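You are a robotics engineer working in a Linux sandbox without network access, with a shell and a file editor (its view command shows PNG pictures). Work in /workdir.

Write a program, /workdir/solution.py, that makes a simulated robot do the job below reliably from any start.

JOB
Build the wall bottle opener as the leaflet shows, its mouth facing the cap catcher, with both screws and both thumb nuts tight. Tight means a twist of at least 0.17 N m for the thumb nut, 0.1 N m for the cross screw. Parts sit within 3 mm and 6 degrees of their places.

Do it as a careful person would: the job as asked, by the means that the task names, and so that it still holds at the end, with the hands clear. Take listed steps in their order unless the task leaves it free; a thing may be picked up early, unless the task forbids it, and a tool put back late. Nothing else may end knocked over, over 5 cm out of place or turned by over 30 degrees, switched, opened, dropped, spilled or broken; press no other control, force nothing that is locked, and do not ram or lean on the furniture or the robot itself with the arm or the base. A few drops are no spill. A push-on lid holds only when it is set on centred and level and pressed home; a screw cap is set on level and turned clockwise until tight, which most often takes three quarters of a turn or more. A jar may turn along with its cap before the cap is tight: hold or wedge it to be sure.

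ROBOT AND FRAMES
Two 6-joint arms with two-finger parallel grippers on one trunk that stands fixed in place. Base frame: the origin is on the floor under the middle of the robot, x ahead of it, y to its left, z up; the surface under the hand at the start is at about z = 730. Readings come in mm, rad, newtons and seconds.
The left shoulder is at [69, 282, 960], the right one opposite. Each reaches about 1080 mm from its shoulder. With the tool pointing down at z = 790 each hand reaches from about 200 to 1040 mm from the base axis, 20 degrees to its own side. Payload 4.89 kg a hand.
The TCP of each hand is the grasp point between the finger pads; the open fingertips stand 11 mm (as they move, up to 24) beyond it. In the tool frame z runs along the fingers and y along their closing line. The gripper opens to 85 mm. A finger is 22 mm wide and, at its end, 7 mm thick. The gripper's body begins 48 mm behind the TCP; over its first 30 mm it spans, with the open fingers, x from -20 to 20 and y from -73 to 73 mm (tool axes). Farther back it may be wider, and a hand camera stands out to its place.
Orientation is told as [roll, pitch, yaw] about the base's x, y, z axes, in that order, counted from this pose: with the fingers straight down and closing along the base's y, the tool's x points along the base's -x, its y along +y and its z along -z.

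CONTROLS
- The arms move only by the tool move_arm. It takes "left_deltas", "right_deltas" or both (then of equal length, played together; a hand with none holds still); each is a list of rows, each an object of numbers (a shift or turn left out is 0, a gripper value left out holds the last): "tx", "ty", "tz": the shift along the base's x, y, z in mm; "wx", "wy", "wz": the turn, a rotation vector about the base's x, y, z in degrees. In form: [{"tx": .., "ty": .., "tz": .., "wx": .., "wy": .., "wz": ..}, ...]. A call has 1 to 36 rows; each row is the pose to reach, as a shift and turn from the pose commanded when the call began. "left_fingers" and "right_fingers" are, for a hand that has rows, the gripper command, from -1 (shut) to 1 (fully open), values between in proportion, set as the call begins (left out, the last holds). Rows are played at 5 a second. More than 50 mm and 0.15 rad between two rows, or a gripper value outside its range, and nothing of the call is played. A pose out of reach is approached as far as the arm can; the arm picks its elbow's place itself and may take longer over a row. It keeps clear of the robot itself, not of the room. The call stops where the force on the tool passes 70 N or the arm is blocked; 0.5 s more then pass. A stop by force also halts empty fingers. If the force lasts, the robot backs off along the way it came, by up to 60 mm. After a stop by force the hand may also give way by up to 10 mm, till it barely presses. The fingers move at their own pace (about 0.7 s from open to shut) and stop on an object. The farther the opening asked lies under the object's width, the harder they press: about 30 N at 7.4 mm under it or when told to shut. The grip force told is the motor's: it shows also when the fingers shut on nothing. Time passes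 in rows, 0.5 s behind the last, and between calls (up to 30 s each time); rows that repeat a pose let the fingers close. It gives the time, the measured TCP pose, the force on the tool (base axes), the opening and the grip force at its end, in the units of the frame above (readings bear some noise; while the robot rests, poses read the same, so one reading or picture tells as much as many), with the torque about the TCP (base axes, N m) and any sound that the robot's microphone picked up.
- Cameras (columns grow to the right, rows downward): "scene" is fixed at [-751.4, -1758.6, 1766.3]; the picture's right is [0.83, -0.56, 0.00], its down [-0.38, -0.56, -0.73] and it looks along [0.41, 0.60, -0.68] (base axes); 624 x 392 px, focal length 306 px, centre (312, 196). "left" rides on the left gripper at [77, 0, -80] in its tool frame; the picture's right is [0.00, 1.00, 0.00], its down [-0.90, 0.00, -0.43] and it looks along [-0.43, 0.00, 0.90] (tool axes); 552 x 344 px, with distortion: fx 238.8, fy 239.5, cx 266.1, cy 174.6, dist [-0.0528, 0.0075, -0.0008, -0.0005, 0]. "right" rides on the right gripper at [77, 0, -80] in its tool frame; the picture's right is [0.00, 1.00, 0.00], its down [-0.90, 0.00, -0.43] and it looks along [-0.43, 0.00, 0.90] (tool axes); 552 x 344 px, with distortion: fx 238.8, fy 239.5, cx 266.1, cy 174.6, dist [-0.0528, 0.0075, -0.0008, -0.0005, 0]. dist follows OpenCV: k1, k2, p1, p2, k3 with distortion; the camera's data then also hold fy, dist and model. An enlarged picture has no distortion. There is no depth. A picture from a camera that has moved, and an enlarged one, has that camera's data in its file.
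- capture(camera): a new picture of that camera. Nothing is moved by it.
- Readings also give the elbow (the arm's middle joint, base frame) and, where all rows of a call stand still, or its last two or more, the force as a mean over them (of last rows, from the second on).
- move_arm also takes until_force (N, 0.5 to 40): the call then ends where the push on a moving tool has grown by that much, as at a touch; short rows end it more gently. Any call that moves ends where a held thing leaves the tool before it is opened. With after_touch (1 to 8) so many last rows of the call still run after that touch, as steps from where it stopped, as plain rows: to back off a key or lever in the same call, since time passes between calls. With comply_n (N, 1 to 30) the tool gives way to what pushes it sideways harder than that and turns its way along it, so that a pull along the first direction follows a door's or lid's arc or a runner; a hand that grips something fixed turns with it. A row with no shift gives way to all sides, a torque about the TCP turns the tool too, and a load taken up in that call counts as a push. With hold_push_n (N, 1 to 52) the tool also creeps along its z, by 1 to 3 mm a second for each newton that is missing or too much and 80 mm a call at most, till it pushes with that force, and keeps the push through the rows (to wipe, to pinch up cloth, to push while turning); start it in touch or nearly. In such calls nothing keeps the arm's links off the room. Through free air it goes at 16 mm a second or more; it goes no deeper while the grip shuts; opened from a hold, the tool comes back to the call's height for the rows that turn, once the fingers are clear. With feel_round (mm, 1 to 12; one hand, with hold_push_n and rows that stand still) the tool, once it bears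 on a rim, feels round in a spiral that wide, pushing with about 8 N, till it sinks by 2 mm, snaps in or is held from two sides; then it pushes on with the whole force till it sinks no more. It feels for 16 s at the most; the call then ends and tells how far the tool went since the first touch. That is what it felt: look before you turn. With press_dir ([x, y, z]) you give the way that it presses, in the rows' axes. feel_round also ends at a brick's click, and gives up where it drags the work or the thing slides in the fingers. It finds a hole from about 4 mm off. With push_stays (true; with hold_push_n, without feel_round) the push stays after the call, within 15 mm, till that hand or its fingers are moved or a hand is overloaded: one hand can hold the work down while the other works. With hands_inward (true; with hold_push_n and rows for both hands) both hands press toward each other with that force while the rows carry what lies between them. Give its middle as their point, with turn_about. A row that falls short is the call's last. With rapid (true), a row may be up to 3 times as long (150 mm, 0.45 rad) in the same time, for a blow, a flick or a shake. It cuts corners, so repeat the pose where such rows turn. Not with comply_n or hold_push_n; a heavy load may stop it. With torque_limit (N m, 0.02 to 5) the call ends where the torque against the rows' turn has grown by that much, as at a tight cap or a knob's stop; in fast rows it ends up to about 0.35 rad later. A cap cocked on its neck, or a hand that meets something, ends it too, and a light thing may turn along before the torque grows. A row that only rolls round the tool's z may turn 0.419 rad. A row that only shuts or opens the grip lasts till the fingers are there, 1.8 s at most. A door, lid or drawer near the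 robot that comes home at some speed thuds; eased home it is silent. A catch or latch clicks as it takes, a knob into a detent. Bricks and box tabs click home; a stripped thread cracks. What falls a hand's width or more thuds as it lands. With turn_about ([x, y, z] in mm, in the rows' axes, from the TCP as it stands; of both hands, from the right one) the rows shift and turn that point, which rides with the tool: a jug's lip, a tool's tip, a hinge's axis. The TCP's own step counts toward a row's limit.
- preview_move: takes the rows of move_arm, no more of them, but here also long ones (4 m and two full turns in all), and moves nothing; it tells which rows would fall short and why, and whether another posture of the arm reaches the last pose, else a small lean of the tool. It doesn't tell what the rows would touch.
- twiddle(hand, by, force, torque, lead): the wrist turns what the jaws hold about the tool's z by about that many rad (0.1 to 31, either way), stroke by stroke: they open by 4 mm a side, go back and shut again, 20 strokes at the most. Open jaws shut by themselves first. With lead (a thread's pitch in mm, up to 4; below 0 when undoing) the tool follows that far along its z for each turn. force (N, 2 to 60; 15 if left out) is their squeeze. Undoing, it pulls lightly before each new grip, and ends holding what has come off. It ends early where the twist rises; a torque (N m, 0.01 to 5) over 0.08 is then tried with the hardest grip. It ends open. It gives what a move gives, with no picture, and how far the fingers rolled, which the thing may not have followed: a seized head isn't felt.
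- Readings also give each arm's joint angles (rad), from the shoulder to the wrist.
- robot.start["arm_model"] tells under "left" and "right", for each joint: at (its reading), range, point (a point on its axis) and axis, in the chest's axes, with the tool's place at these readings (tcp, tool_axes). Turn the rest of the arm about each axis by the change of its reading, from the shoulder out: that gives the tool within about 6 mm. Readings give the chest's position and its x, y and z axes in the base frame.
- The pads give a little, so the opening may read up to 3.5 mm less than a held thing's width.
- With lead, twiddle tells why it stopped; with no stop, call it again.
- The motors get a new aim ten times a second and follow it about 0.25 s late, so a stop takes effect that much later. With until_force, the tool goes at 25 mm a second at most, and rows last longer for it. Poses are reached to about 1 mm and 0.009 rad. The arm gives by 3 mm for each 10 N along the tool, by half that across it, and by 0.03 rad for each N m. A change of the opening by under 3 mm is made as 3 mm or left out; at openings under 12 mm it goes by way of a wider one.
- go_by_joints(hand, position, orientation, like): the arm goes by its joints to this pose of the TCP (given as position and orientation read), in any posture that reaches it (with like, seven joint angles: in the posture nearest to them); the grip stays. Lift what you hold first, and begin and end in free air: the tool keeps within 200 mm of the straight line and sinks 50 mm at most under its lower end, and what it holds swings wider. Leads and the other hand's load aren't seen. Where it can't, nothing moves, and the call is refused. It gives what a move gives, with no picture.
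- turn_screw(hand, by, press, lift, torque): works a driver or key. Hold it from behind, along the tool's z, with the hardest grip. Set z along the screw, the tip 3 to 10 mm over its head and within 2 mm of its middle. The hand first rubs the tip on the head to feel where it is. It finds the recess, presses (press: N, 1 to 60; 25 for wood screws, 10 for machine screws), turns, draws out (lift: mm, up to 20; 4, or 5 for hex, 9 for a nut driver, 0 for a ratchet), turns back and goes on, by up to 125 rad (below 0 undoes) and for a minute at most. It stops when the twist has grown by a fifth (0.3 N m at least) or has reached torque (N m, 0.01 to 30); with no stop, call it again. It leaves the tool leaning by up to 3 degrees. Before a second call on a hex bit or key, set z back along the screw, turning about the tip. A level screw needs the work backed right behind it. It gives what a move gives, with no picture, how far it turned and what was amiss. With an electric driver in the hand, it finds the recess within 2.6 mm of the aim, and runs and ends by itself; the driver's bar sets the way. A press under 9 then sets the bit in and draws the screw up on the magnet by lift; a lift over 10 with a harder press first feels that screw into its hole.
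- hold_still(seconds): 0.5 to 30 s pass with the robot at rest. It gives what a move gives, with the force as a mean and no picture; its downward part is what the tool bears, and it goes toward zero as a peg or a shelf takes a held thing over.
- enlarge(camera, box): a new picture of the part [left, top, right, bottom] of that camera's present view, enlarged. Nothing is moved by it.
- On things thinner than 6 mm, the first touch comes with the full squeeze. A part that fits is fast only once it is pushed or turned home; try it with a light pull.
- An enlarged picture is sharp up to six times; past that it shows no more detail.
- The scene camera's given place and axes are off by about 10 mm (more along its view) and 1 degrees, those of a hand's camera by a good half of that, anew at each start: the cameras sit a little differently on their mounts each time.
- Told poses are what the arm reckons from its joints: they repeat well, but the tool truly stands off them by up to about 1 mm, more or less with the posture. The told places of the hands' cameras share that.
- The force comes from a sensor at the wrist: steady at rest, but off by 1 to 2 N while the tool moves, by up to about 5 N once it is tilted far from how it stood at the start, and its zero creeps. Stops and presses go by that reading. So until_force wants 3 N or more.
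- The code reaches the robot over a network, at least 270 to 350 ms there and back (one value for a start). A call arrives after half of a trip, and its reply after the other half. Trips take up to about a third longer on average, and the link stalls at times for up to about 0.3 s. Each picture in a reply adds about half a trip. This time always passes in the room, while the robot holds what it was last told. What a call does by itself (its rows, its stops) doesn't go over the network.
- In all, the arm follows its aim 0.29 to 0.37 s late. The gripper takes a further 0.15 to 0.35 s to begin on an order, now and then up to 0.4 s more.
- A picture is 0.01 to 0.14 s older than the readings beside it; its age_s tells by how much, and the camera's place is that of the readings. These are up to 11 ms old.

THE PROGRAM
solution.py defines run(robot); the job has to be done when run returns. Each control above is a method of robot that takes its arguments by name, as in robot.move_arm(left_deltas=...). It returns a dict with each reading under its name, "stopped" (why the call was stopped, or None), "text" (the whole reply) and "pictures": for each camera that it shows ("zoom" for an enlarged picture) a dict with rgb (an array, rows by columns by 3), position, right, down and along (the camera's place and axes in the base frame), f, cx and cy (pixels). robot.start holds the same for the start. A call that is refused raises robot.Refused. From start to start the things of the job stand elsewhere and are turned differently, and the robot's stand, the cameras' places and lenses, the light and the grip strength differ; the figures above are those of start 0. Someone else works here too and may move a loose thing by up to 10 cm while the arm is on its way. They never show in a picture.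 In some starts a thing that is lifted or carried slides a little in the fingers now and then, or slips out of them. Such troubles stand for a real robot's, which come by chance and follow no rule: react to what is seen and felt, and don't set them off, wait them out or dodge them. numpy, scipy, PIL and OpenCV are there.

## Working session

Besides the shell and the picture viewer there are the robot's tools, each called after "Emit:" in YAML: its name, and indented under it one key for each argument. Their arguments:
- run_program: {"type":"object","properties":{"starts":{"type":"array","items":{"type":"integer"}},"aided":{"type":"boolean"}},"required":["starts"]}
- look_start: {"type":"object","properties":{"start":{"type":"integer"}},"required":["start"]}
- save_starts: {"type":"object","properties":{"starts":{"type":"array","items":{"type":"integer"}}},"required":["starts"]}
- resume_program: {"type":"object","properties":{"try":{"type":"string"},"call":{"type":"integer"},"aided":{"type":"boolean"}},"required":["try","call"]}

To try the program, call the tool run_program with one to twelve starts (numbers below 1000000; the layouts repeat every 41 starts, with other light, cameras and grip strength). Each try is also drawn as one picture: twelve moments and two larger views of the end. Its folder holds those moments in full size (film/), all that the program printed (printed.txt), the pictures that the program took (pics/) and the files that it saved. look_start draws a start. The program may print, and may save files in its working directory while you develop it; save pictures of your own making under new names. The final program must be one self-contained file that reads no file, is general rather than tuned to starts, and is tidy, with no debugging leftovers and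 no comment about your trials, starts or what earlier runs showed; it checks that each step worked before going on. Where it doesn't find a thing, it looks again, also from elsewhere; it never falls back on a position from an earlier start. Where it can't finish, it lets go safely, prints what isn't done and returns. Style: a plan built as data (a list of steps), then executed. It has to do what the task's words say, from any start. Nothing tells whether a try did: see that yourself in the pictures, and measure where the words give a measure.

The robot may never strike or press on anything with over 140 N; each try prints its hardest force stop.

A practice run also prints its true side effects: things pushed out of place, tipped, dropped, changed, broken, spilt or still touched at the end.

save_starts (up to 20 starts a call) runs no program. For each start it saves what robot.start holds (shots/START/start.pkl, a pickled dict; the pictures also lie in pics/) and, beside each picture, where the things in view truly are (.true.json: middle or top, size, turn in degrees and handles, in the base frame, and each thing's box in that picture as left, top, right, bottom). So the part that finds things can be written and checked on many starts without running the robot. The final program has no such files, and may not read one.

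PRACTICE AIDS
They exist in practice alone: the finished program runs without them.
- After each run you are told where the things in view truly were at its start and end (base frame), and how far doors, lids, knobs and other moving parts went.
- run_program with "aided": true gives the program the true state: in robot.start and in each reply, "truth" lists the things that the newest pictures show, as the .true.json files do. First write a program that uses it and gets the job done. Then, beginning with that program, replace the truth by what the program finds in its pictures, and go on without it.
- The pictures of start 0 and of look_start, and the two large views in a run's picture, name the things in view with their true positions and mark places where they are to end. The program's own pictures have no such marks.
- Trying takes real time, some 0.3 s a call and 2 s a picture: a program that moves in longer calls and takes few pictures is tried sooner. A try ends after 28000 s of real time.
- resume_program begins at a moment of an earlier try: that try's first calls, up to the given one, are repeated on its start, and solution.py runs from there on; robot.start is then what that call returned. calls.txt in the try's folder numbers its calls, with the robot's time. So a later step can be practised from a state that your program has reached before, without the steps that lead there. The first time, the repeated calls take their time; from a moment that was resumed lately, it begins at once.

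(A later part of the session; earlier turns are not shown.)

```bash
cd /workdir && cat src/h_jobs.py
```

```text
# ---------------------------------------------------------------------------------------------------------------------
# The jobs
# ---------------------------------------------------------------------------------------------------------------------

SCREW_TORQUE, NUT_TORQUE = 0.18, 0.25
SCREW_TRAVEL, NUT_TRAVEL = 6.2, STUD_TOP - SLAT_TOP


@dataclass
class Recess:
    """An opening that a part's foot has to enter: the height of its rim over the part's place, the foot's half sizes, the
    tilts that put one corner ahead along x and y, the height at which the part counts as in, and the corners that may lead."""
    rim: float
    half: tuple
    tilts: tuple
    inside: float = 0.0
    corners: tuple = ((1, 1), (1, -1), (-1, 1), (-1, -1))


@dataclass(eq=False)
class Step:
    """What to do and how to tell that it is done. For a part: its place in the board's frame, the recesses that it
    enters, and how far above its place it may stand till it is screwed down. The work can go on without a step that is
    not vital."""
    text: str
    do: object
    done: object
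    kind: Kind = None
    place: np.ndarray = None
    recesses: tuple = ()
    travel: float = 0.0
    vital: bool = True

    def goals(self, bench):
        return [shifted(bench.board.pose @ self.place, Z * h) for h in np.linspace(self.travel, 0, 4 if self.travel else 1)]


def survey(bench, _):
    """Finds the board, sets both cameras right by it, and then finds everything else."""
    def add(kind, needed=True):
        thing = Thing(kind, pose(MEETING), lost=True)
        bench.spot(thing, views)
        if needed or not thing.lost:
            bench.things.append(thing)
        return thing

    bench.things = []
    views = bench.overview()
    if add(BOARD).lost:
        raise Setback("the backboard is not to be seen")
    add(LEAFLET, needed=False)
    for hand in bench.hands[::-1]:
        bench.calibrate(hand, first=hand is bench.hands[-1])
    for view in views:
        view.mount()
    bench.things = [bench.board]
    add(LEAFLET, needed=False)
    rack = add(RACK, needed=False)
    for kind in (SIDE, SIDE, BOTTOM) if rack.lost else ():
        add(kind)
    if not rack.lost:
        bench.things += panels_in(bench, rack, views)
    for kind in (NUT_BOARD, SCREW_BLOCK):
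        add(kind, needed=False)
    for kind in (OPENER, SLAT, SLAT, NUT, NUT):
        add(kind)
    bench.inspect(add(DRIVER))
    for kind in (SCREW, SCREW):
        add(kind)
    bench.surveyed = True
    DEV.surveyed(bench)  # DEV


def panels_in(bench, rack, views):
    """The three panels in their rack; the bottom is the one that best fits the smaller outline."""
    slots = [rack.pose @ pose((x, 0, RACK_FLOOR)) for x in (-RACK_PITCH, 0, RACK_PITCH)]
    fits = [[bench.fit(Thing(kind, T), views, (2, 2, 0, 0, 0, 2)) for kind in (SIDE, BOTTOM)] for T in slots]
    odd = np.argmax([bottom.support - side.support for side, bottom in fits])
    return [Thing(BOTTOM, bottom.pose) if i == odd else Thing(SIDE, side.pose) for i, (side, bottom) in enumerate(fits)]


def driving_pose(hand, tip):
    """The tool's pose with the driver upright and its tip at a point."""
    return pose(tip + Z * DRIVER_BUTT[0].tool[2, 3], tool_axes(hand.heading(tip)))


def driving_spare(bench, hand):
    """How much reach a hand has to spare with the driver over the screws."""
    poses = np.array([driving_pose(hand, apply(bench.board.pose, (POCKET_X, y, 50))) for y in both(SCREW_Y)])
    return next((spare for spare in range(40, -100, -2) if hand.reaches(poses, spare).all()), -100)


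def draw_board_near(bench, point, distance):
    """Draws a point of the board toward the hand that is nearer to it."""
    bench.inspect(bench.board)
    hand = min(bench.hands, key=lambda hand: np.linalg.norm(apply(bench.board.pose, point) - hand.base))
    bench.shove(bench.board, apply(bench.board.pose, [point + X * x for x in (0, -25, 25, -50, 50)]), distance, [hand])
    bench.inspect(bench.board)


def see_board(bench, views):
    start = shifted(bench.board.pose, Z * (TABLE - bench.board.pose[2, 3]))
    seen = bench.fit(bench.board, views, (5, 5, 0.3, 0, 0, 3), start=start, about=start, enough=0.72,
                     sweeps=[slips(1, 3, 6, 12), slips(0, 3, 6, 12, 18, 24), slips(5, 2, 4) + slips(1, 3)])
    DEV.seen("board", bench.board, seen)  # DEV
    if seen.support > 0.45:
        bench.board.pose = seen.pose
    return seen.support > 0.45


def sight(bench, hand, place, T):
    """Brings the load to a pose over its place, till the board and the load are both seen there as expected."""
    for _ in range(6):
        held = hand.load.held
        tool = bench.board.pose @ place @ T @ inv(held)
        distance, angle = gap(tool, hand.aim)
        there = distance < 75 and angle < 40
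        if there:
            hand.move(tool, step=12 if distance > 30 else 6)
        else:
            bench.travel(hand, shifted(tool, Z * np.clip(STUD_TOP + 12 - (place @ T)[2, 3], 15, 62)))
        if not see_board(bench, [hand.look(apply(bench.board.pose, place[:3, 3]), 200)]):
            bench.inspect(bench.board)
            continue
        bench.check_load(hand)
        if max(gap(held, hand.load.held)) > 5 and bench.face(hand, [bench.board.pose @ place], hardness=2) is None:
            raise Setback(f"the {hand.load.thing.kind.name} sits badly in the fingers")
        distance, angle = gap(bench.board.pose @ place @ T @ inv(hand.load.held), hand.aim)
        if there and distance < 8 and angle < 6:
            return
    raise Setback("the board or the load keeps moving")


def aim_at(bench, hand, place, rim):
    sight(bench, hand, place, pose(Z * (rim + 10)))
    hand.settle(bench.board.pose @ place @ pose(Z * (rim + 4)) @ inv(hand.load.held))


def over(bench, hand, place):
    """The load's pose, counted from its place."""
    return inv(bench.board.pose @ place) @ hand.pose @ hand.load.held


def highest(bench, hand, place, height=0.0):
    """How far the load's highest corner is above a height over its place. Close to that the load is looked at, for it may
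    have tilted in the fingers."""
    if over(bench, hand, place)[2, 3] < height + 3:
        bench.check_load(hand)
    corners = hand.load.thing.kind.corners
    return (apply(over(bench, hand, place), corners) - corners)[:, 2].max() - height


def back_off(bench, hand, place, height):
    hand.move(shifted(hand.pose, Z * max(height - over(bench, hand, place)[2, 3], 3)), step=6)


def corner_first(bench, hand, place, recess, choice):
    """Lowers one corner of the load into a recess, pushes it sideways into the recess's corner and levels the load.
    Tells whether the hand had the room and the reach for that."""
    margin, dipped = 1.8, recess.rim - 1.8

    def tilted(signs, share, outward, height):
        corner = vec(*(signs * recess.half), 0)
        R = turn(share * vec(-signs[1] * recess.tilts[1], signs[0] * recess.tilts[0], 0))
        return pose(corner + vec(*(outward * signs * np.sign(recess.tilts)), height), R) @ pose(-corner)

    def tools(*poses):
        return np.array([bench.board.pose @ place @ T @ inv(hand.load.held) for T in poses])

    def ease_of(signs):
        ends = tools(tilted(signs, 1, 0, recess.rim + 75), tilted(signs, 1, 0, dipped))
        room = bench.relief().room(hand, ends, hand.opening, hand.opening).min()
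        return 100 * (hand.reaches(ends).all() and room > 1) + 10 * hand.reaches(ends, 20).all() - ends[0, 2, 2] + min(room, 10) / 10

    corners = [signs for signs in sorted(vec(*recess.corners), key=ease_of, reverse=True) if ease_of(signs) > 100]
    if not corners:
        return False
    signs = corners[choice % len(corners)]
    sight(bench, hand, place, tilted(signs, 1, -margin, recess.rim + 9))
    path = [tilted(signs, 1, -margin, dipped + h) for h in (7, 4, 2, 0.5, 0, 0)]
    path += [tilted(signs, 1, margin * s, dipped) for s in (-0.5, 0, 0.5, 1, 1)]
    path += [tilted(signs, 1 - s, margin, dipped - s * min(recess.rim / 3, 3)) for s in np.linspace(0.125, 1, 8)]
    path += [tilted(signs, 0, margin * s, recess.inside + h) for s, h in ((0.8, 0), (0.4, -1.5), (0, -1.5), (0, -1.5))]
    path = list(tools(*path))
    hand.play(hand.between(hand.aim, path[0], 6, 4) + path[1:], pressing=True, until_force=25)
    return True


def press_in(bench, hand, place, recess):
    """Gets the load into a close recess, by turns corner first and straight down, till it is seen to be in all round."""
    def is_in():
        top = highest(bench, hand, place, recess.inside)
        DEV.log("press_in", hand.load.thing.kind.name, recess.rim, attempt, "highest", top, "at", over(bench, hand, place)[:3, 3], "force", hand.force)  # DEV
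        return top < max(2.0, (recess.rim - recess.inside) / 2)

    for attempt in range(10):
        if attempt % 2 or not corner_first(bench, hand, place, recess, attempt // 2):
            aim_at(bench, hand, place, recess.rim)
            hand.feel(-Z * (recess.rim - recess.inside + 6.5), 4, step=1.5)
        if is_in():
            return
        hand.wiggle(1.5 + 0.5 * (attempt // 2 % 3), 0.8)
        hand.feel(-Z * (over(bench, hand, place)[2, 3] - recess.inside + 2.5), 4, step=1.5)
        if is_in():
            return
        back_off(bench, hand, place, recess.rim + 9)
    raise Setback(f"the {hand.load.thing.kind.name} would not go in")


def lower(bench, hand, place, rim, twist=0.0):
    """Lowers the load from over the rim of a hole or the top of a stud, and wiggles it till it is down."""
    for _ in range(3):
        aim_at(bench, hand, place, rim)
        for width in (1.2, 1.8, 2.4, None):
            hand.feel(-Z * (over(bench, hand, place)[2, 3] + 3.5), 4, step=2.5)
            DEV.log("lower", hand.load.thing.kind.name, "at", over(bench, hand, place)[:3, 3], "force", hand.force)  # DEV
            if over(bench, hand, place)[2, 3] < 1.8 and (hand.load.thing.kind.turned or highest(bench, hand, place) < 3.2):
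                return
            if width:
                hand.wiggle(width, twist)
        back_off(bench, hand, place, rim + 10)
    raise Setback(f"the {hand.load.thing.kind.name} would not go in")


def pick(bench, step):
    """Takes up a part for a step and tells with which hand; None if the part is found to be in its place."""
    put_driver_down(bench)
    kind = step.kind
    thing = min((t for t in bench.all(kind) if t.place is None), key=lambda t: (not t.lost, t.home is None, t.middle[0]))

    def finish(relief):
        return hold_costs(relief, bench.hands, step.goals(bench)[0], kind, hardness=2, spare=5)[0] + kind.unfit

    for _ in range(3):
        if np.isinf(finish(bench.relief(thing))).all():
            draw_board_near(bench, step.place[:3, 3], 18)
    goals = step.goals(bench)
    hand = bench.fetch(thing, finish, goals)
    if hand is None:
        thing.place = shifted(step.place, Z * step.travel)
    elif bench.face(hand, goals[:1], hardness=2) is None:
        raise Setback(f"the {kind.name} sits badly in the fingers")
    return hand


def confirm(bench, step, thing):
    """Looks whether a part is in its place, and tells how far above it; if it is not, the part counts as loose again."""
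    bench.update()
    place, thing.place = thing.place, None
    views = bench.look_at(thing.middle, 2 * thing.kind.radius + 70)
    if not views:
        raise Setback(f"no hand can look at the {thing.kind.name}")
    if see_board(bench, views):
        bench.align(views)
    goals, reaches = step.goals(bench), (2, 1.5, 1, 0.6) if thing.kind.turned else (4, 3, 2, 1, 0.7)
    seen = max((bench.fit(thing, views, (2, 2, 2, 4, 4, 4), reaches, T) for T in goals), key=lambda f: f.support * f.count)
    DEV.confirmed(bench, thing, seen, goals)  # DEV
    thing.pose = seen.pose
    if seen.support < (0.3 if thing.kind.turned else 0.5) or not any(sits_at(thing.kind, seen.pose, goal) for goal in goals):
        raise Setback(f"the {thing.kind.name} is not in its place")
    thing.place = place
    return (apply(seen.pose, thing.kind.middle) - apply(goals[-1], thing.kind.middle))[2]


def leave(bench, step, hand):
    thing = hand.load.thing
    bench.let_go(hand, 7)
    thing.place = shifted(step.place, Z * step.travel)
    confirm(bench, step, thing)


def is_fitted(bench, step):
    return bench.fitted(step.kind, step.place) is not None


def is_tight(bench, step):
    return is_fitted(bench, step) and bench.fitted(step.kind, step.place).tight


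def seat_part(bench, step):
    hand = pick(bench, step)
    if hand:
        for recess in step.recesses:
            press_in(bench, hand, step.place, recess)
        leave(bench, step, hand)


def lay_slat(bench, step):
    hand = pick(bench, step)
    if hand:
        lower(bench, hand, step.place, STUD_TOP - NOTCH_FLOOR, twist=1.0)
        leave(bench, step, hand)


def set_screw(bench, step):
    hand = pick(bench, step)
    if hand:
        lower(bench, hand, shifted(step.place, Z * step.travel), FLANGE + 0.5)
        leave(bench, step, hand)


def take_driver(bench):
    """Gets the driver into the fingers, from behind, of a hand that reaches the screws. The other hand gives it that way,
    holding it by its collar."""
    if not bench.holder(DRIVER):
        for least in (8, 2, 2, None):
            spares = np.array([[driving_spare(bench, hand.mate)] for hand in bench.hands])
            if least and spares.max() < least:
                draw_board_near(bench, X * POCKET_X, min(18 - spares.max(), 35))
        costs = np.where(spares >= 0, np.maximum(24 - spares, 0) / 4, np.inf) + DRIVER.unfit
        bench.hand_over(bench.fetch(bench.all(DRIVER)[0], lambda _: costs), DRIVER_BUTT)
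    return bench.holder(DRIVER)


def put_driver_down(bench):
    hand = bench.holder(DRIVER)
    if hand:
        home = hand.load.thing.home
        costs, _ = holds(bench.relief(), hand.mate, home, DRIVER, DRIVER_COLLAR)
        grips = [grip for grip, cost in zip(DRIVER_COLLAR, costs) if cost <= costs.min() + 0.3]
        bench.lay(bench.hand_over(hand, grips), home)
        bench.inspect(bench.all(DRIVER)[0])


def driver_is_back(bench, _):
    return not bench.holder(DRIVER) and all(
        driver.home is None or not driver.lost and angle_between(driver.pose[:3, 2], driver.home[:3, 2]) < 20
        and np.linalg.norm(driver.middle - apply(driver.home, DRIVER.middle)) < 25 for driver in bench.all(DRIVER))


def return_driver(bench, step):
    driver = bench.all(DRIVER)[0]
    put_driver_down(bench)
    if not driver_is_back(bench, step):
        hand = bench.fetch(driver, lambda relief: hold_costs(relief, bench.hands, driver.home, DRIVER)[0], [driver.home])
        if hand:
            bench.lay(hand, driver.home)
            bench.inspect(driver)


def find_tip(bench, hand, point):
    """Finds how the driver sits in the hand that has it over the board: by that hand's camera, which cannot tell how it
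    leans toward itself, and by the other hand's camera from the side."""
    watcher, driver = hand.mate, hand.load.thing
    bench.watch(hand, point + Z * 70)
    wide, side = watcher.look(bench.board.middle - Z * 20, 260), watcher.look(apply(driver.pose, Z * 60), 140)
    bench.align([wide])
    side.frame = wide.frame
    views = [hand.look(apply(driver.pose, Z * 20), 70), side]
    rough = bench.fit(driver, views, (1.5, 0.7, 2, 1, 1.5, 0), (3, 2, 1.5, 1, 0.7), about=hand.pads,
                      sweeps=[slips(3, 1.5, 3, 4.5), slips(4, 1.5, 3, 4.5, 6), slips(2, 4, 8, 12)], enough=0.75)
    seen = bench.fit(driver, views, (0.5, 0.3, 0.5, 0.5, 0.5, 0), (2, 1.5, 1, 0.6), rough.pose, hand.pads,
                     shape=SHAFT_SHAPE, sweeps=[slips(3, 0.8), slips(4, 0.8)], enough=0.75)
    DEV.tip(hand, rough, seen)  # DEV
    if max(rough.support, seen.support) < 0.35:
        raise Setback("the screwdriver's tip is not to be seen")
    hand.load.held = inv(hand.pose) @ seen.pose


def poise(bench, hand, point):
    """Brings the driver's tip to a point in the board's frame, with the tool upright."""
    def tool(lift):
        tip = apply(bench.board.pose, point + Z * lift)
        R = tool_axes(hand.heading(tip))
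        return pose(tip - R @ hand.load.held[:3, 3], R)

    for _ in range(3):
        if gap(tool(24), hand.aim)[0] > 30:
            bench.travel(hand, tool(24))
        else:
            hand.move(tool(24))
        if see_board(bench, [hand.look(apply(bench.board.pose, point), 200)]):
            find_tip(bench, hand, apply(bench.board.pose, point))
            hand.move(tool(24))
            hand.move(tool(5), step=8)
            return hand.settle(tool(0))
        bench.inspect(bench.board)
    raise Setback("the board is not where it was seen")


def drive_screw(bench, step):
    """Turns a screw till it twists back and the driver's tip is as low as the head of a screw that is home."""
    screw, hand, idle = bench.fitted(SCREW, step.place), take_driver(bench), 0
    for _ in range(10):
        to_go = screw.place[2, 3] - step.place[2, 3]
        poise(bench, hand, apply(step.place, Z * (SCREW_LENGTH + 7 + to_go * 0.8)))
        x, y, crept = hand.load.held[:3, 3] - Z * DRIVER_BUTT[0].tool[2, 3]
        if np.hypot(x, y) > (6 if idle else 11) or not -15 < crept < 6:
            bench.hand_over(bench.hand_over(hand, DRIVER_COLLAR[:2]), DRIVER_BUTT)
            continue
        reply = hand.use("turn_screw", by=80, press=10, lift=4, torque=SCREW_TORQUE)
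        DEV.log("turn_screw", "tip", over(bench, hand, step.place)[:3, 3], "held", hand.load.held[:3, 3], DEV.said(reply))  # DEV
        screw.tight = "twist" in (reply["stopped"] or "") and -1 < over(bench, hand, step.place)[2, 3] - SCREW_LENGTH < 7.3
        screw.place = shifted(step.place, Z * (0 if screw.tight else max(to_go - reply["turned"] / (2 * np.pi), 0)))
        hand.move(shifted(hand.aim, Z * 24), step=8)
        if screw.tight:
            return
        idle = idle + 1 if reply["turned"] < 2 else 0
        if idle == 3:
            break
    put_driver_down(bench)
    confirm(bench, step, screw)
    raise Setback("the screw would not go tight")


def offer_nut(bench, hand, step):
    """Sets the nut that is held on the top of its stud."""
    aim_at(bench, hand, step.place, step.travel)
    held = hand.load.held
    if np.hypot(*apply(held, NUT.middle)[:2]) > 2 or angle_between(held[:3, 2], -Z) > 5:
        raise Setback("the thumb nut sits badly in the fingers")
    hand.feel(-Z * 9, 3.5, step=2)
    DEV.log("nut at", over(bench, hand, step.place)[:3, 3], "held", held[:3, 3], angle_between(held[:3, 2], -Z))  # DEV
    hand.load.thing.place, hand.load = shifted(step.place, Z * step.travel), None


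def reach_for_nut(bench, step):
    """Brings a hand's open fingers round a nut that is on its stud."""
    nut = bench.fitted(NUT, step.place)
    place = shifted(step.place, Z * max(confirm(bench, step, nut), 0))
    costs, tools = hold_costs(bench.relief(nut), bench.hands, bench.board.pose @ place, NUT)
    h, g = np.unravel_index((costs + NUT.unfit).argmin(), costs.shape)
    hand, on_board = bench.hands[h], inv(bench.board.pose) @ tools[h, g]
    bench.travel(hand, shifted(tools[h, g], Z * 35), 40)
    see_board(bench, [hand.look(nut.middle, 200)])
    hand.settle(shifted(bench.board.pose @ on_board, Z * 16))
    hand.feel(-Z * 16)
    return hand


def fit_nut(bench, step):
    hand = None if is_fitted(bench, step) else pick(bench, step)
    if hand:
        offer_nut(bench, hand, step)
    else:
        hand = reach_for_nut(bench, step)
    for _ in range(5):
        reply = hand.use("twiddle", by=25, lead=1.0, torque=NUT_TORQUE)
        DEV.log("twiddle", hand.opening, DEV.said(reply))  # DEV
        if reply["stopped"] or hand.opening < 25:
            break
    hand.fingers(40)
    hand.move(shifted(hand.aim, Z * 35), step=12)
    nut = bench.fitted(NUT, step.place)
    height = confirm(bench, step, nut)
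    if height > 3.2 or "torque" not in (reply["stopped"] or ""):
        raise Setback("the thumb nut is not tight")
    nut.place, nut.tight = step.place, True
```

```bash
cd /workdir && cat src/i_run.py src/f_find.py src/b_arm.py
```

```text
# ---------------------------------------------------------------------------------------------------------------------
# The plan
# ---------------------------------------------------------------------------------------------------------------------

TRIES = 12
SCREW_PLACES = [flat(POCKET_X, y, POCKET_FLOOR + FLANGE - SCREW_SHANK) for y in both(SCREW_Y)]
POCKET = Recess(BOARD_TOP - POCKET_FLOOR, (26, 40), (3, 2.5))
SIDE_GROOVE = Recess(BOARD_TOP - GROOVE_FLOOR, (5, 52), (13, 2.5))
BETWEEN_SIDES = Recess(NOTCH_FLOOR - GROOVE_FLOOR, (5, 46.5), (0, 3), inside=40)
BOTTOM_GROOVE = Recess(BOARD_TOP - GROOVE_FLOOR, (5, 46.5), (13, 0), corners=((1, 1), (1, -1)))


def pair(text, do, done, kind, places, *more, **named):
    return [Step(text.format(which), do, done, kind, place, *more, **named) for which, place in zip(("first", "second"), places)]


PLAN = [
    Step("look over the table", survey, lambda bench, _: bench.surveyed),
    Step("seat the opener in its pocket", seat_part, is_fitted, OPENER, flat(POCKET_X, 0, POCKET_FLOOR), (POCKET,)),
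    *pair("set the {} screw in its hole", set_screw, is_fitted, SCREW, SCREW_PLACES, travel=SCREW_TRAVEL),
    *pair("drive the {} screw tight", drive_screw, is_tight, SCREW, SCREW_PLACES, travel=SCREW_TRAVEL),
    Step("put the screwdriver back", return_driver, driver_is_back, vital=False),
    *pair("stand the {} side panel in its groove", seat_part, is_fitted, SIDE,
          [flat(SIDE_X, y, GROOVE_FLOOR, 90) for y in both(SIDE_Y)], (SIDE_GROOVE,)),
    Step("stand the bottom panel in its groove", seat_part, is_fitted, BOTTOM, flat(BOTTOM_X, 0, GROOVE_FLOOR),
         (BETWEEN_SIDES, BOTTOM_GROOVE)),
    *pair("lay the {} slat over its stud", lay_slat, is_fitted, SLAT, [flat(x, 0, NOTCH_FLOOR) for x in STUDS_X]),
    *pair("run the {} thumb nut tight", fit_nut, is_tight, NUT, [flat(x, 0, SLAT_TOP) for x in STUDS_X], travel=NUT_TRAVEL,
          vital=False),
]


def free_hands(bench, keep_driver):
    """Lays aside what a setback has left in the hands. A driver that is ready for work may be kept."""
    if not keep_driver:
        with suppress(Setback):
            put_driver_down(bench)
    for hand in bench.hands:
        if hand.load and not (keep_driver and hand.load.grip in DRIVER_BUTT):
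            bench.lay(hand)


def stand_clear(bench):
    """Empties the hands and moves them out of the way."""
    for _ in range(4):
        with suppress(Setback, bench.robot.Refused):
            free_hands(bench, keep_driver=False)
            for hand in bench.hands:
                bench.park(hand)
            return


def run(robot):
    """Always takes the first step that is not done, so that what has come undone is done again."""
    bench, tries = Bench(robot), Counter()
    while True:
        step = next((step for step in PLAN if (step.vital or tries[step] < TRIES) and not step.done(bench, step)), None)
        if step is None or tries[step] == TRIES:
            break
        tries[step] += 1
        DEV.step(bench, step)  # DEV
        try:
            free_hands(bench, keep_driver=tries[step] % 4 > 0)
            step.do(bench, step)
        except (Setback, robot.Refused) as trouble:
            print(f"Could not {step.text}: {trouble}.")
            DEV.trouble(trouble)  # DEV
        except Exception as trouble:  # DEV
            DEV.trouble(trouble, True)  # DEV
    stand_clear(bench)
    undone = [step.text for step in PLAN if not step.done(bench, step)]
    print("Not done: " + "; ".join(undone) + "." if undone else "The bottle opener is built.")
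    DEV.end(bench)  # DEV


# ---------------------------------------------------------------------------------------------------------------------
# Finding things by their colours and outlines
# ---------------------------------------------------------------------------------------------------------------------

ALIKE = {"oak": {"maple"}, "steel": {"black"}}
DICE = np.random.default_rng(0)


@dataclass
class Guess:
    """A pose, the net area in the right colour that it covers, what share of its outline that is, which of the kind's rests
    it is, if any, and the pictures that show it."""
    pose: np.ndarray
    area: float
    fill: float
    rest: int
    views: list


class Search:
    """What some pictures say for and against a kind of thing, apart from the things that are known to be there."""

    def __init__(self, kind, views, known):
        self.kind, self.views, self.known = kind, views, known
        materials = {coat.material for coat in kind.coats}
        materials = materials.union(*[ALIKE.get(material, ()) for material in materials])
        alike = [thing for thing in known if thing.kind is not RACK and materials & {coat.material for coat in thing.kind.coats}
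                 or thing.kind is LEAFLET or thing.kind is RACK and "walnut" in materials]
        self.maps = {}
        for view in views:
            blind = view.outline([box for thing in alike for box in thing.boxes], 5 if kind is SCREW else 2)
            blind |= view.outline([(view.tool, box) for box in view.finger_boxes], 1)
            seen = (~blind).astype(np.float32)
            boxes = [box for thing in known for box in thing.boxes]
            doubt, covered = np.where(view.outline(boxes), np.float32(-0.25), np.float32(-1)), view.outline(boxes, -2)
            self.maps[view] = [np.dstack([np.maximum(2 * view.share(coat.material, covered) - 1, doubt) * seen, seen])
                               for coat in kind.coats]

    def patches(self, relief, low, high):
        """Parts of a stretch of the table that show the kind's colour, each as points on what lies there."""
        step = np.clip(self.kind.radius / 8, 1.5, 5)
        x, y = np.mgrid[low[0]:high[0]:step, low[1]:high[1]:step]
        floor = np.dstack([x, y, relief.at(np.dstack([x, y]))])
        height = np.median(apply(self.kind.lying(turn(self.kind.rests[0]), 0, 0, 0), self.kind.coats[0].points)[:, 2])
        total = sum((sample(self.maps[view][0], view.project(floor + Z * height)) for view in self.views), 0 * floor[..., :2])
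        shows = (total[..., 0] > -0.2 * total[..., 1]) & (total[..., 1] > 0.5)
        labels, _ = ndimage.label(ndimage.binary_opening(shows, np.ones((2, 2))))
        sizes = np.bincount(labels.ravel())[1:]
        least = 0.02 * np.linalg.norm(self.kind.coats[0].areas, axis=1).sum() / step ** 2
        return [floor[labels == i + 1] for i in np.argsort(-sizes)[:12] if sizes[i] > least]

    def likeness(self, poses, views):
        """For each pose, the area of the right colour less that of a wrong one, and the area that is seen."""
        total = np.zeros((len(poses), 2))
        for i, coat in enumerate(self.kind.coats):
            points, areas = carried(poses, coat.points), coat.areas @ np.swapaxes(poses[:, :3, :3], 1, 2)
            for view in views:
                facing = np.maximum(dot(unit(view.eye - points), areas), 0)
                total += (facing[..., None] * sample(self.maps[view][i], view.project(points))).sum(1)
        return total.T / len(views)

    def cover(self, T, views):
        """The same for one pose, as that area and its share of what is seen. A loose part is gone over pixel by pixel."""
        if not self.kind.grips:
            area, seen = self.likeness(T[None], views)[:, 0]
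            return area, area / max(seen, 1)
        total, foot = np.zeros(2), np.r_[apply(T, self.kind.middle)[:2], TABLE]
        for view in views:
            inside = view.outline([(T @ frame, box) for frame, box in self.kind.bulk])
            total += np.max([layer[inside] for layer in self.maps[view]], axis=0).sum(0) / view.scale(foot) ** 2
        return total[0] / len(views), total[0] / max(total[1], 1)

    def climb(self, poses, views, spread):
        """Moves each pose by ever smaller random steps to where it covers the most of its colour."""
        for shrink in 0.75 ** np.arange(10):
            steps = DICE.normal(size=(len(poses), 16, 6)) * spread * shrink * (DICE.random((len(poses), 16, 6)) < 0.6)
            steps[:, 0] = 0
            trials = np.repeat(poses[:, None], 16, 1)
            middles = trials[..., :3, :3] @ self.kind.middle + trials[..., :3, 3]
            trials[..., :3, :3] = turn(steps[..., 3:].reshape(-1, 3)).reshape(-1, 16, 3, 3) @ trials[..., :3, :3]
            trials[..., :3, 3] = middles + steps[..., :3] - trials[..., :3, :3] @ self.kind.middle
            scores = self.likeness(trials.reshape(-1, 4, 4), views)[0].reshape(-1, 16)
            poses = trials[np.arange(len(poses)), scores.argmax(1)]
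        return poses

    def seeds(self, patch, rest, views):
        """The best few of many poses in one rest that are strewn over a patch, each turned another way."""
        kind = self.kind
        yaws = [0] if kind.spins(rest) else (-3, 0, 3) if kind is LEAFLET else range(0, 360, 15)
        poses = np.array([kind.lying(turn(Z * yaw) @ turn(rest), 0, 0, 0) for yaw in yaws])[np.arange(480) % len(yaws)]
        poses[:, :2, 3] = -poses[:, :2, :3] @ kind.coats[0].points.mean(0)
        poses[:, :3, 3] += patch[DICE.integers(len(patch), size=len(poses))]
        poses, chosen = poses[np.argsort(-self.likeness(poses, views)[0])], []
        while len(poses) and len(chosen) < 3:
            chosen.append(poses[0])
            for twin in kind.twins[:1] if kind.turned else kind.twins:
                poses = poses[dot(poses[:, :3, :3], (chosen[-1] @ twin)[:3, :3]).sum(1) < 2.5]
        return chosen

    def guesses(self, relief, low, high, loose):
        """For each patch in a stretch of the table, the poses that would explain it; the best come first. A loose thing
        may also lean on others."""
        found, radius = [], self.kind.radius
        spread = vec(radius / 5, radius / 5, 0, 0, 0, 2 if self.kind is LEAFLET else 10)
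        for patch in self.patches(relief, low, high):
            probes, centre = patch[None, ::len(patch) // 50 + 1] + Z * 5, patch.mean(0)
            shown = {view: sample(self.maps[view][0], view.project(probes))[0, :, 1].mean() for view in self.views}
            views = sorted((view for view in shown if shown[view] > 0.1), key=lambda v: -shown[v] ** 2 * v.scale(centre))[:4]
            if views:
                rests, poses = zip(*[(i, T) for i, rest in enumerate(self.kind.rests + self.kind.perches) for T in self.seeds(patch, rest, views)])
                guesses = [Guess(T, *self.cover(T, views), rest, views) for rest, T in zip(rests, self.climb(np.array(poses), views, spread))]
                if loose:
                    poses = np.array([guess.pose for guess in sorted(guesses, key=lambda guess: -guess.area)[:6]])
                    poses = self.climb(poses, views, spread + vec(0, 0, radius / 8, 12, 12, 0))
                    guesses += [Guess(T, *self.cover(T, views), None, views) for T in poses]
                found.append(sorted(guesses, key=lambda guess: -guess.area))
        return sorted(found, key=lambda guesses: -guesses[0].area)


# ---------------------------------------------------------------------------------------------------------------------
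# Arms
# ---------------------------------------------------------------------------------------------------------------------

UPPER_ARM, FOREARM, WRIST_SIDE, WRIST_LINK, WRIST_TO_TCP = 425.0, 392.0, 134.0, 100.0, 242.0
MAX_OPENING = 85.0
CAMERA_MOUNT = pose((77, 0, -80), np.column_stack([Y, unit(vec(-0.9027, 0, -0.4303)), unit(vec(-0.4303, 0, 0.9027))]))


def fingertip(opening):
    """How far the fingertips stand beyond the TCP."""
    return np.interp(opening, [0, 12, 25, 42, 64, 85], [24.3, 24.2, 23.5, 21.6, 17.4, 11.0])


class Hand:
    """One arm with its gripper and camera."""

    def __init__(self, robot, side):
        self.robot, self.side = robot, side
        self.sign = 1 if side == "left" else -1
        self.base = np.array(robot.start["chest position"]) + robot.start["arm_model"][side]["point"][0]
        self.lens_error, self.offset, self.table_colour = np.eye(4), np.zeros(3), None
        self.load, self.mate = None, None
        self.read(robot.start)
        self.aim = self.pose

    def read(self, reply):
        self.reply = reply
        R = Rotation.from_euler("xyz", reply[self.side + "_orientation"]).as_matrix() @ TOOL_DOWN
        self.pose = pose(reply[self.side + "_position"] - self.offset, R)
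        self.force = np.array(reply.get(self.side + "_mean force", reply[self.side + "_wrist_force"]))
        self.opening = reply[self.side + "_opening"]
        self.squeeze = reply[self.side + "_gripper_force"]
        return reply

    @property
    def pads(self):
        """The tool's axes at the point where the fingers pinch their load."""
        return self.pose @ pose(Z * (fingertip(self.load.grip.width) - 6))

    def wrist(self, T):
        """For tool poses: the wrist's middle, the way that the arm heads, and the link that leads to the wrist."""
        middle = T[..., :3, 3] - WRIST_TO_TCP * T[..., :3, 2]
        x, y, _ = np.moveaxis(middle - self.base, -1, 0)
        heading = np.arctan2(y, x) + self.sign * np.arcsin(WRIST_SIDE / np.maximum(np.hypot(x, y), WRIST_SIDE))
        ahead = np.stack([np.cos(heading), np.sin(heading), 0 * heading], -1)
        return middle, ahead, unit(np.cross(T[..., :3, 2], np.cross(Z, ahead)))

    def roll(self, T):
        link = self.wrist(T)[2]
        return np.degrees(np.arctan2(-dot(T[..., :3, 1], link), -dot(T[..., :3, 0], link)))

    def heading(self, point):
        """The yaw at which the wrist is not rolled, with the fingers down at a point."""
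        return heading_of(self.wrist(pose(point, TOOL_DOWN))[1])

    def reaches(self, T, spare=0.0):
        """Whether the joints allow a pose, with the hand clear of its own forearm, the trunk and the other arm."""
        middle, ahead, link = self.wrist(T)
        forearm_end = middle - WRIST_LINK * link - self.base
        stretch = np.hypot(dot(forearm_end, ahead), forearm_end[..., 2])
        bend = np.degrees(np.arctan2(link[..., 2], dot(link, ahead)))
        sideways = self.sign * dot(T[..., :3, 2], np.cross(Z, ahead))
        trunk = 290 + 0.3 * np.maximum(-self.sign * middle[..., 1] - 220, 0)
        return ((270 + spare < stretch) & (stretch < UPPER_ARM + FOREARM - 6 - spare) & (-60 < bend) & (bend < 100)
                & (-0.95 < sideways) & (sideways < 0.77 - spare / 400) & (middle[..., 0] > trunk + spare)
                & (np.abs(self.roll(T)) < 170 - spare / 2))

    def between(self, A, B, step=45.0, angle_step=8.0):
        """Poses from A to B on a straight line; the hand rolls the way that its wrist allows."""
        lean = rotvec_of(swing(A[:3, 2], B[:3, 2]))
        twist = rotvec_of((turn(lean) @ A[:3, :3]).T @ B[:3, :3])[2]
        shift = B[:3, 3] - A[:3, 3]
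        untwisted = pose(B[:3, 3], turn(lean) @ A[:3, :3])
        roll = self.roll(A) + wrap(self.roll(untwisted) - self.roll(A))
        twist -= 360 * round((self.roll(B) - (roll - twist)) / 360)
        count = max(1, int(np.ceil(max(np.linalg.norm(shift) / step, np.hypot(np.linalg.norm(lean), twist) / angle_step))))
        return [pose(A[:3, 3] + s * shift, turn(s * lean) @ A[:3, :3] @ turn(Z * s * twist))
                for s in np.arange(1, count + 1) / count]

    def play(self, poses, opening=None, pressing=False, **options):
        """One call of move_arm through these poses. A hand that falls short of them aims from where it is, unless it is
        meant to be pressing on something."""
        rows = [dict(zip(("tx", "ty", "tz", "wx", "wy", "wz"),
                         map(float, np.r_[T[:3, 3] - self.aim[:3, 3], rotvec_of(T[:3, :3] @ self.aim[:3, :3].T)])))
                for T in poses]
        options[self.side + "_deltas"] = rows
        if opening is not None:
            options[self.side + "_fingers"] = float(np.clip(2 * opening / MAX_OPENING - 1, -1, 1))
        reply = self.read(self.robot.move_arm(**options))
        DEV.call(self, options, reply)  # DEV
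        distance, angle = gap(self.pose, poses[-1])
        self.aim = self.pose if reply["stopped"] or not pressing and (distance > 1.5 or angle > 1) else poses[-1]
        for hand in (self, self.mate):
            if hand.load and f"({hand.side} hand): the held thing left" in (reply["stopped"] or ""):
                hand.lose()
        return reply

    def lose(self):
        load, self.load = self.load, None
        load.thing.pose, load.thing.lost = self.pose @ load.held, True
        self.fingers(load.grip.width + 10)
        raise Setback(f"the {load.thing.kind.name} slipped out of the fingers")

    def follow(self, path, opening=None):
        """Follows poses through free air, and checks that the hand got there."""
        while path:
            count = next((i for i, T in enumerate(path[:36]) if gap(T, self.aim)[1] > 160), 36)
            end = path[:count][-1]
            reply = self.play(path[:count], opening)
            if not reply["stopped"] and 1.5 < gap(self.pose, end)[0] < 40:
                reply = self.play(self.between(self.aim, end, 10))
            distance, angle = gap(self.pose, end)
            if reply["stopped"] or distance > 4 or angle > 3:
                DEV.short(self, path[:count])  # DEV
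                raise Setback(f"the {self.side} hand fell short by {distance:.0f} mm ({reply['stopped']})")
            path, opening = path[count:], None

    def move(self, goal, opening=None, step=25.0):
        self.follow(self.between(self.aim, goal, step), opening)

    def settle(self, goal):
        """Moves to a pose close by, and aims off once if the hand misses it sideways."""
        self.move(goal)
        miss = (goal[:3, 3] - self.pose[:3, 3]) * vec(1, 1, 0)
        if np.linalg.norm(miss) > 0.65:
            self.play([shifted(self.aim, 0.7 * miss)])

    def wiggle(self, width, twist):
        """Presses down lightly and circles outward, so that the load drops into a hole close by."""
        start, k = self.pose, np.arange(26)
        shifts = [width * min(0.3 + i / 25, 1) * along(55 * i) - Z * min(0.5 + i / 10, 1.4) for i in k]
        path = [pose(start[:3, 3] + shift, turn(Z * twist * np.sin(0.65 * i)) @ start[:3, :3]) for i, shift in zip(k, shifts)]
        self.play(path + [shifted(start, -Z * 1.4)], pressing=True)

    def feel(self, shift, force=4.0, step=4.0):
        """Moves by a shift or till it touches something, and tells whether it did."""
        return bool(self.play(self.between(self.aim, shifted(self.aim, shift), step), until_force=force)["stopped"])

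    def fingers(self, opening):
        self.play([self.aim], opening, pressing=True)

    def use(self, skill, **arguments):
        reply = self.read(getattr(self.robot, skill)(hand=self.side, **arguments))
        self.aim = self.pose
        return reply

    def look(self, point=None, span=None):
        """An enlarged picture that shows a span of mm round a point, or all that the fingers leave free."""
        box = vec(106, 4, 426, 204)
        if point is not None:
            lens = self.robot.start["pictures"][self.side]
            size = vec(*lens["rgb"].shape[1::-1])
            p = apply(inv(self.pose @ CAMERA_MOUNT @ self.lens_error), point)
            half = size * np.clip(span * lens["f"] / p[2] / size[1], 1 / 6, 1) / 2
            middle = np.clip(lens["f"] * p[:2] / p[2] + (lens["cx"], lens["cy"]), half, size - half)
            box = np.r_[middle - half, middle + half]
        reply = self.robot.enlarge(camera=self.side, box=[int(v) for v in box])
        view = View(reply["pictures"]["zoom"], self)
        self.pose = view.tool
        DEV.picture(self, reply)  # DEV
        return view
```

```bash
cd /workdir && cat src/e_plan.py; cat dev/tsurvey.py; ls runs | tail -30
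```

```text
# ---------------------------------------------------------------------------------------------------------------------
# Room for the arm, and the choice of grips
# ---------------------------------------------------------------------------------------------------------------------

MAP_CORNER, MAP_SIZE = vec(300, -800), (1000, 1600)


@dataclass(eq=False)
class Thing:
    """Its place, in the board's frame, is set once it is fitted, and its home is where the robot first took it from. Of a
    lost thing the pose is only where it last was."""
    kind: Kind
    pose: np.ndarray
    place: np.ndarray = None
    home: np.ndarray = None
    lost: bool = False
    tight: bool = False

    @property
    def middle(self):
        return apply(self.pose, self.kind.middle)

    @property
    def boxes(self):
        return [(self.pose @ T, box) for T, box in self.kind.bulk]


FINGER = np.r_[skin(block(both(11), (0, 7), (-7, 0)), 5), skin(block(both(11), (0, 14), (-38, -7)), 6)]
KNUCKLE = np.r_[skin(block(both(14), (0, 26), (-52, -39)), 13), skin(block(both(20), (0, 30), (-72, -58)), 14)]
BODY = np.concatenate(
    [skin(box, 18) for box in (block(both(20), both(68), (-98, -66)), block((-57, -30), both(18), (-125, -83)),
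                               block((60, 99), both(14), (-118, -83)))]
    + [[39 * along(a) + z * Z for a in range(0, 360, 24) for z in range(-205, -99, 21)]])
BALL = 48 * unit(np.array([p for p in itertools.product((-1, 0, 1), (-1, 0, 1), (-1, 0)) if any(p)], float))


def carried(poses, points):
    return points @ np.swapaxes(poses[:, :3, :3], 1, 2) + poses[:, None, :3, 3]


class Relief:
    """The height of everything on the table, mm by mm."""

    def __init__(self, things):
        self.heights = np.full(MAP_SIZE, TABLE, np.float32)
        self.widened = {0: self.heights}
        for thing in things:
            for T, box in thing.boxes:
                self.add(T, box)

    def add(self, T, box):
        corners = apply(T, corners_of(box))[:, :2] - MAP_CORNER
        low, high = (np.clip(c, 0, MAP_SIZE).astype(int) for c in (corners.min(0), corners.max(0) + 2))
        x, y = np.mgrid[low[0]:high[0], low[1]:high[1]]
        feet = apply(inv(T), np.stack([x + MAP_CORNER[0], y + MAP_CORNER[1], 0 * x], -1))
        up = np.where(np.abs(T[2, :3]) < 1e-9, 1e-9, T[2, :3])
        a, b = (box[0] - feet) / up, (box[1] - feet) / up
        bottom, top = np.minimum(a, b).max(-1), np.maximum(a, b).min(-1)
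        self.heights[x, y] = np.maximum(self.heights[x, y], np.where(top >= bottom, top, 0))

    def at(self, points, margin=0):
        """The greatest height within a margin of each point."""
        if margin not in self.widened:
            self.widened[margin] = cv2.dilate(
                self.heights, cv2.getStructuringElement(cv2.MORPH_ELLIPSE, (2 * margin + 1,) * 2))
        cells = np.clip(np.round(points[..., :2] - MAP_CORNER), 0, np.subtract(MAP_SIZE, 1)).astype(int)
        return self.widened[margin][cells[..., 0], cells[..., 1]]

    def above(self, points, margin):
        return (points[..., 2] - self.at(points, margin)).min(-1)

    def room(self, hand, poses, width, opening, margin=1):
        """How far the hand could sink from each pose while its fingers are anywhere from a width to an opening."""
        def pair(points, span):
            points = points + vec(0, span / 2, fingertip(width))
            return np.r_[points, points * vec(1, -1, 1)]
        fingers = np.concatenate([pair(FINGER, span) for span in np.linspace(width, opening, 2 + int(opening - width) // 16)])
        if len(poses) == 0:
            return np.zeros(0)
        middle, ahead, link = hand.wrist(poses)
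        elbow_side = hand.sign * np.cross(Z, ahead)
        joints = np.stack([middle, middle - 50 * link] + [middle - 105 * link + s * elbow_side for s in (0, 45, 90, 135)], 1)
        return np.min([self.above(carried(poses, fingers), margin),
                       self.above(carried(poses, np.r_[pair(KNUCKLE, opening), BODY]), 8) - 4,
                       self.above((joints[:, :, None] + BALL).reshape(len(poses), -1, 3), 20) - 15], axis=0)

    def shows(self, point, eye):
        path = point + np.outer(np.arange(4, 200, 2), unit(eye - point))
        return self.above(path, 0) > 0


def way_in(tool):
    """The way that the fingers come down on a thing: as steeply as they can without moving along their closing line."""
    closing = tool[..., :3, 1]
    return unit(closing * closing[..., 2:] - Z)


def failures(poses, shunned):
    """How many of the shunned tool poses are much the same as each of these."""
    return sum(np.abs((poses - tool)[..., :3, :] * (40, 40, 40, 1)).max((-1, -2)) < 8 for tool in shunned)


def holds(relief, hand, T, kind, grips, hardness=1.0, spare=0.0, shunned=()):
    """For each grip, the best tool pose for a thing at this pose, and its cost; that is infinite if none will do.
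    Spare is the reach to be kept in hand; below zero it also lets the fingers graze. Shunned tool poses have failed before."""
    poses = T @ np.array(kind.twins)[:, None] @ np.array([grip.tool for grip in grips])
    widths, skew = np.array([grip.width for grip in grips]), np.abs(poses[..., 2, 1])
    usable = (skew < (0.3 if kind.turned else 0.8)) & (poses[..., 2, 2] < -0.4)
    usable[usable] = hand.reaches(poses[usable], spare) & hand.reaches(shifted(poses[usable], Z * 70), spare)
    costs = np.full(usable.shape, np.inf)
    for width in set(widths[usable.any(0)]):
        chosen = usable & (widths == width)
        chosen[chosen] = relief.room(hand, poses[chosen], width, width + 6) > 0.3 + min(spare, 0)
        for back in (12, 30):
            askew = chosen & (skew > 0.3)
            chosen[askew] = relief.room(hand, shifted(poses[askew], -back * way_in(poses[askew])), width, width + 6) > 0
        tools = poses[chosen]
        costs[chosen] = (hardness * (np.degrees(np.arccos(np.clip(-tools[:, 2, 2], -1, 1))) / 45) ** 2 + 10 * skew[chosen]
                         + 0.8 * (relief.room(hand, tools, width, width + 9, margin=3) < 0)
                         + 0.5 * ~hand.reaches(tools, 25) + 0.4 * (hand.roll(tools) / 170) ** 2)
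    costs += 2 * failures(poses, shunned)
    best = costs.argmin(0), np.arange(len(grips))
    return costs[best] + [grip.cost / 2 for grip in grips], poses[best]


def hold_costs(relief, hands, T, kind, **options):
    costs, poses = zip(*[holds(relief, hand, T, kind, kind.grips, **options) for hand in hands])
    return np.array(costs), np.array(poses)


@dataclass
class Leg:
    """One carry: by this hand in this grip, from a tool pose to a stop on the table or, with no stop, to its goal."""
    hand: Hand
    grip: Grip
    tool: np.ndarray
    stop: np.ndarray


def next_leg(relief, hands, thing, finish, stops, shunned=()):
    """The first carry of the cheapest way to get a thing into a grip for its job, or None. Finish is what the job costs
    with each hand in each grip. Stops are pairs of the pose in which it is let go and the pose in which it then lies."""
    kind, stop_cost = thing.kind, 2.5
    first, tools = hold_costs(relief, hands, thing.pose, kind, shunned=shunned)
    options = [(first + finish, None)]
    if np.isfinite(first.min()) and (first + finish).min() > first.min() + finish.min() + stop_cost:
        arrive = np.array([hold_costs(relief, hands, T, kind)[0] for T, _ in stops])
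        leave = np.array([costs if T is then else hold_costs(relief, hands, then, kind)[0]
                          for costs, (T, then) in zip(arrive, stops)])
        onward, between = (leave + finish).min((1, 2)), (leave[:, None] + arrive[None]).min((2, 3))
        for _ in range(2):
            onward = np.minimum(onward, (between + onward + stop_cost).min(1))
        options += [(first + costs + stop_cost + rest, T) for (T, _), costs, rest in zip(stops, arrive, onward)]
    costs, stop = min(options, key=lambda option: option[0].min())
    h, g = np.unravel_index(costs.argmin(), costs.shape)
    return Leg(hands[h], kind.grips[g], tools[h, g], stop) if np.isfinite(costs.min()) else None


def rake(relief, others, hand, thing, anchor, distance):
    """A way to draw a point of a thing toward a hand with shut fingers: its cost, the tool's pose behind the thing and
    its shift. Others is the relief without the thing."""
    floor = others.at(thing.middle)
    outward, options = heading_of(anchor - hand.base), [(np.inf, None, None)]
    for aside, lean, yaw in itertools.product((0, -30, 30, -60, 60, -90, 90), (0, 12, 24, 36, 45), (0, 90, -90)):
        way, R = -along(outward + aside), tool_axes(outward + aside + yaw, lean, outward)
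        lowest = ((corners_of(block(both(11), both(7), (0, fingertip(0))))) @ R[2]).min()
        start = pose(np.r_[(anchor - fingertip(0) * R[:, 2])[:2], floor + 1.5 - lowest], R)
        behind = shifted(start[None], -np.outer(np.arange(6, thing.kind.radius + 40, 3), way))
        clear = relief.room(hand, behind, 0, 0, margin=3) > 0.5
        start = behind[clear.argmax()]
        path = shifted(start[None], np.outer(np.arange(0, distance + 12, 4), way))
        if (clear.any() and anchor[0] + way[0] * distance > 480 and hand.reaches(path).all() and hand.reaches(shifted(start, Z * 70))
                and others.room(hand, path, 0, 0).min() > 0.5):
            options.append(((lean / 30) ** 2 + (aside / 45) ** 2 + (yaw == 0) / 3, start, way * (distance + 5)))
    return min(options, key=lambda option: option[0])
"""tsurvey.py RUN... : replays the survey on saved pictures"""
__name__='x'
exec(open('/workdir/dev/planall.py').read())
for name in sys.argv[1:]:
    r=Run(name); things,st=r.things(20); rb=Rb(); rb.start=pickle.load(open('shots/0/start.pkl','rb')); b=Bench(rb)
    views=[r.view(n) for n in range(1,13)]; DEV.truth={}
    for n in range(1,21): DEV.note(r.meta[n])
    b.overview=lambda:views
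    def cal(hand,first):
        m=next(m for n,m in r.meta.items() if n>20 and m['side']==hand.side) if any(n>20 and m['side']==hand.side for n,m in r.meta.items()) else None
        for v in views:
            if m and v.hand.side==hand.side: v.hand.lens_error,v.hand.offset=m['lens'],m['offset']
        b.board.pose=things[0].pose
    b.calibrate=cal
    def sv(bench):
        for t in bench.things:
            e=DEV.error(t.kind,t.pose,list(DEV.truth.values()))
            print('  ',t.kind.name,'LOST'*t.lost,t.middle.round(),e)
    DEV.surveyed=sv
    print(name); survey(b,None)
024_start66
024_start67
024_start73
024_start75
024_start84
024_start94
025_start100
025_start103
025_start105
025_start112
025_start121
025_start55
025_start66
025_start83
025_start84
025_start86
025_start94
025_start98
026_start101
026_start104
026_start106
026_start109
026_start85
026_start88
026_start89
026_start90
026_start92
026_start93
026_start95
026_start97
```

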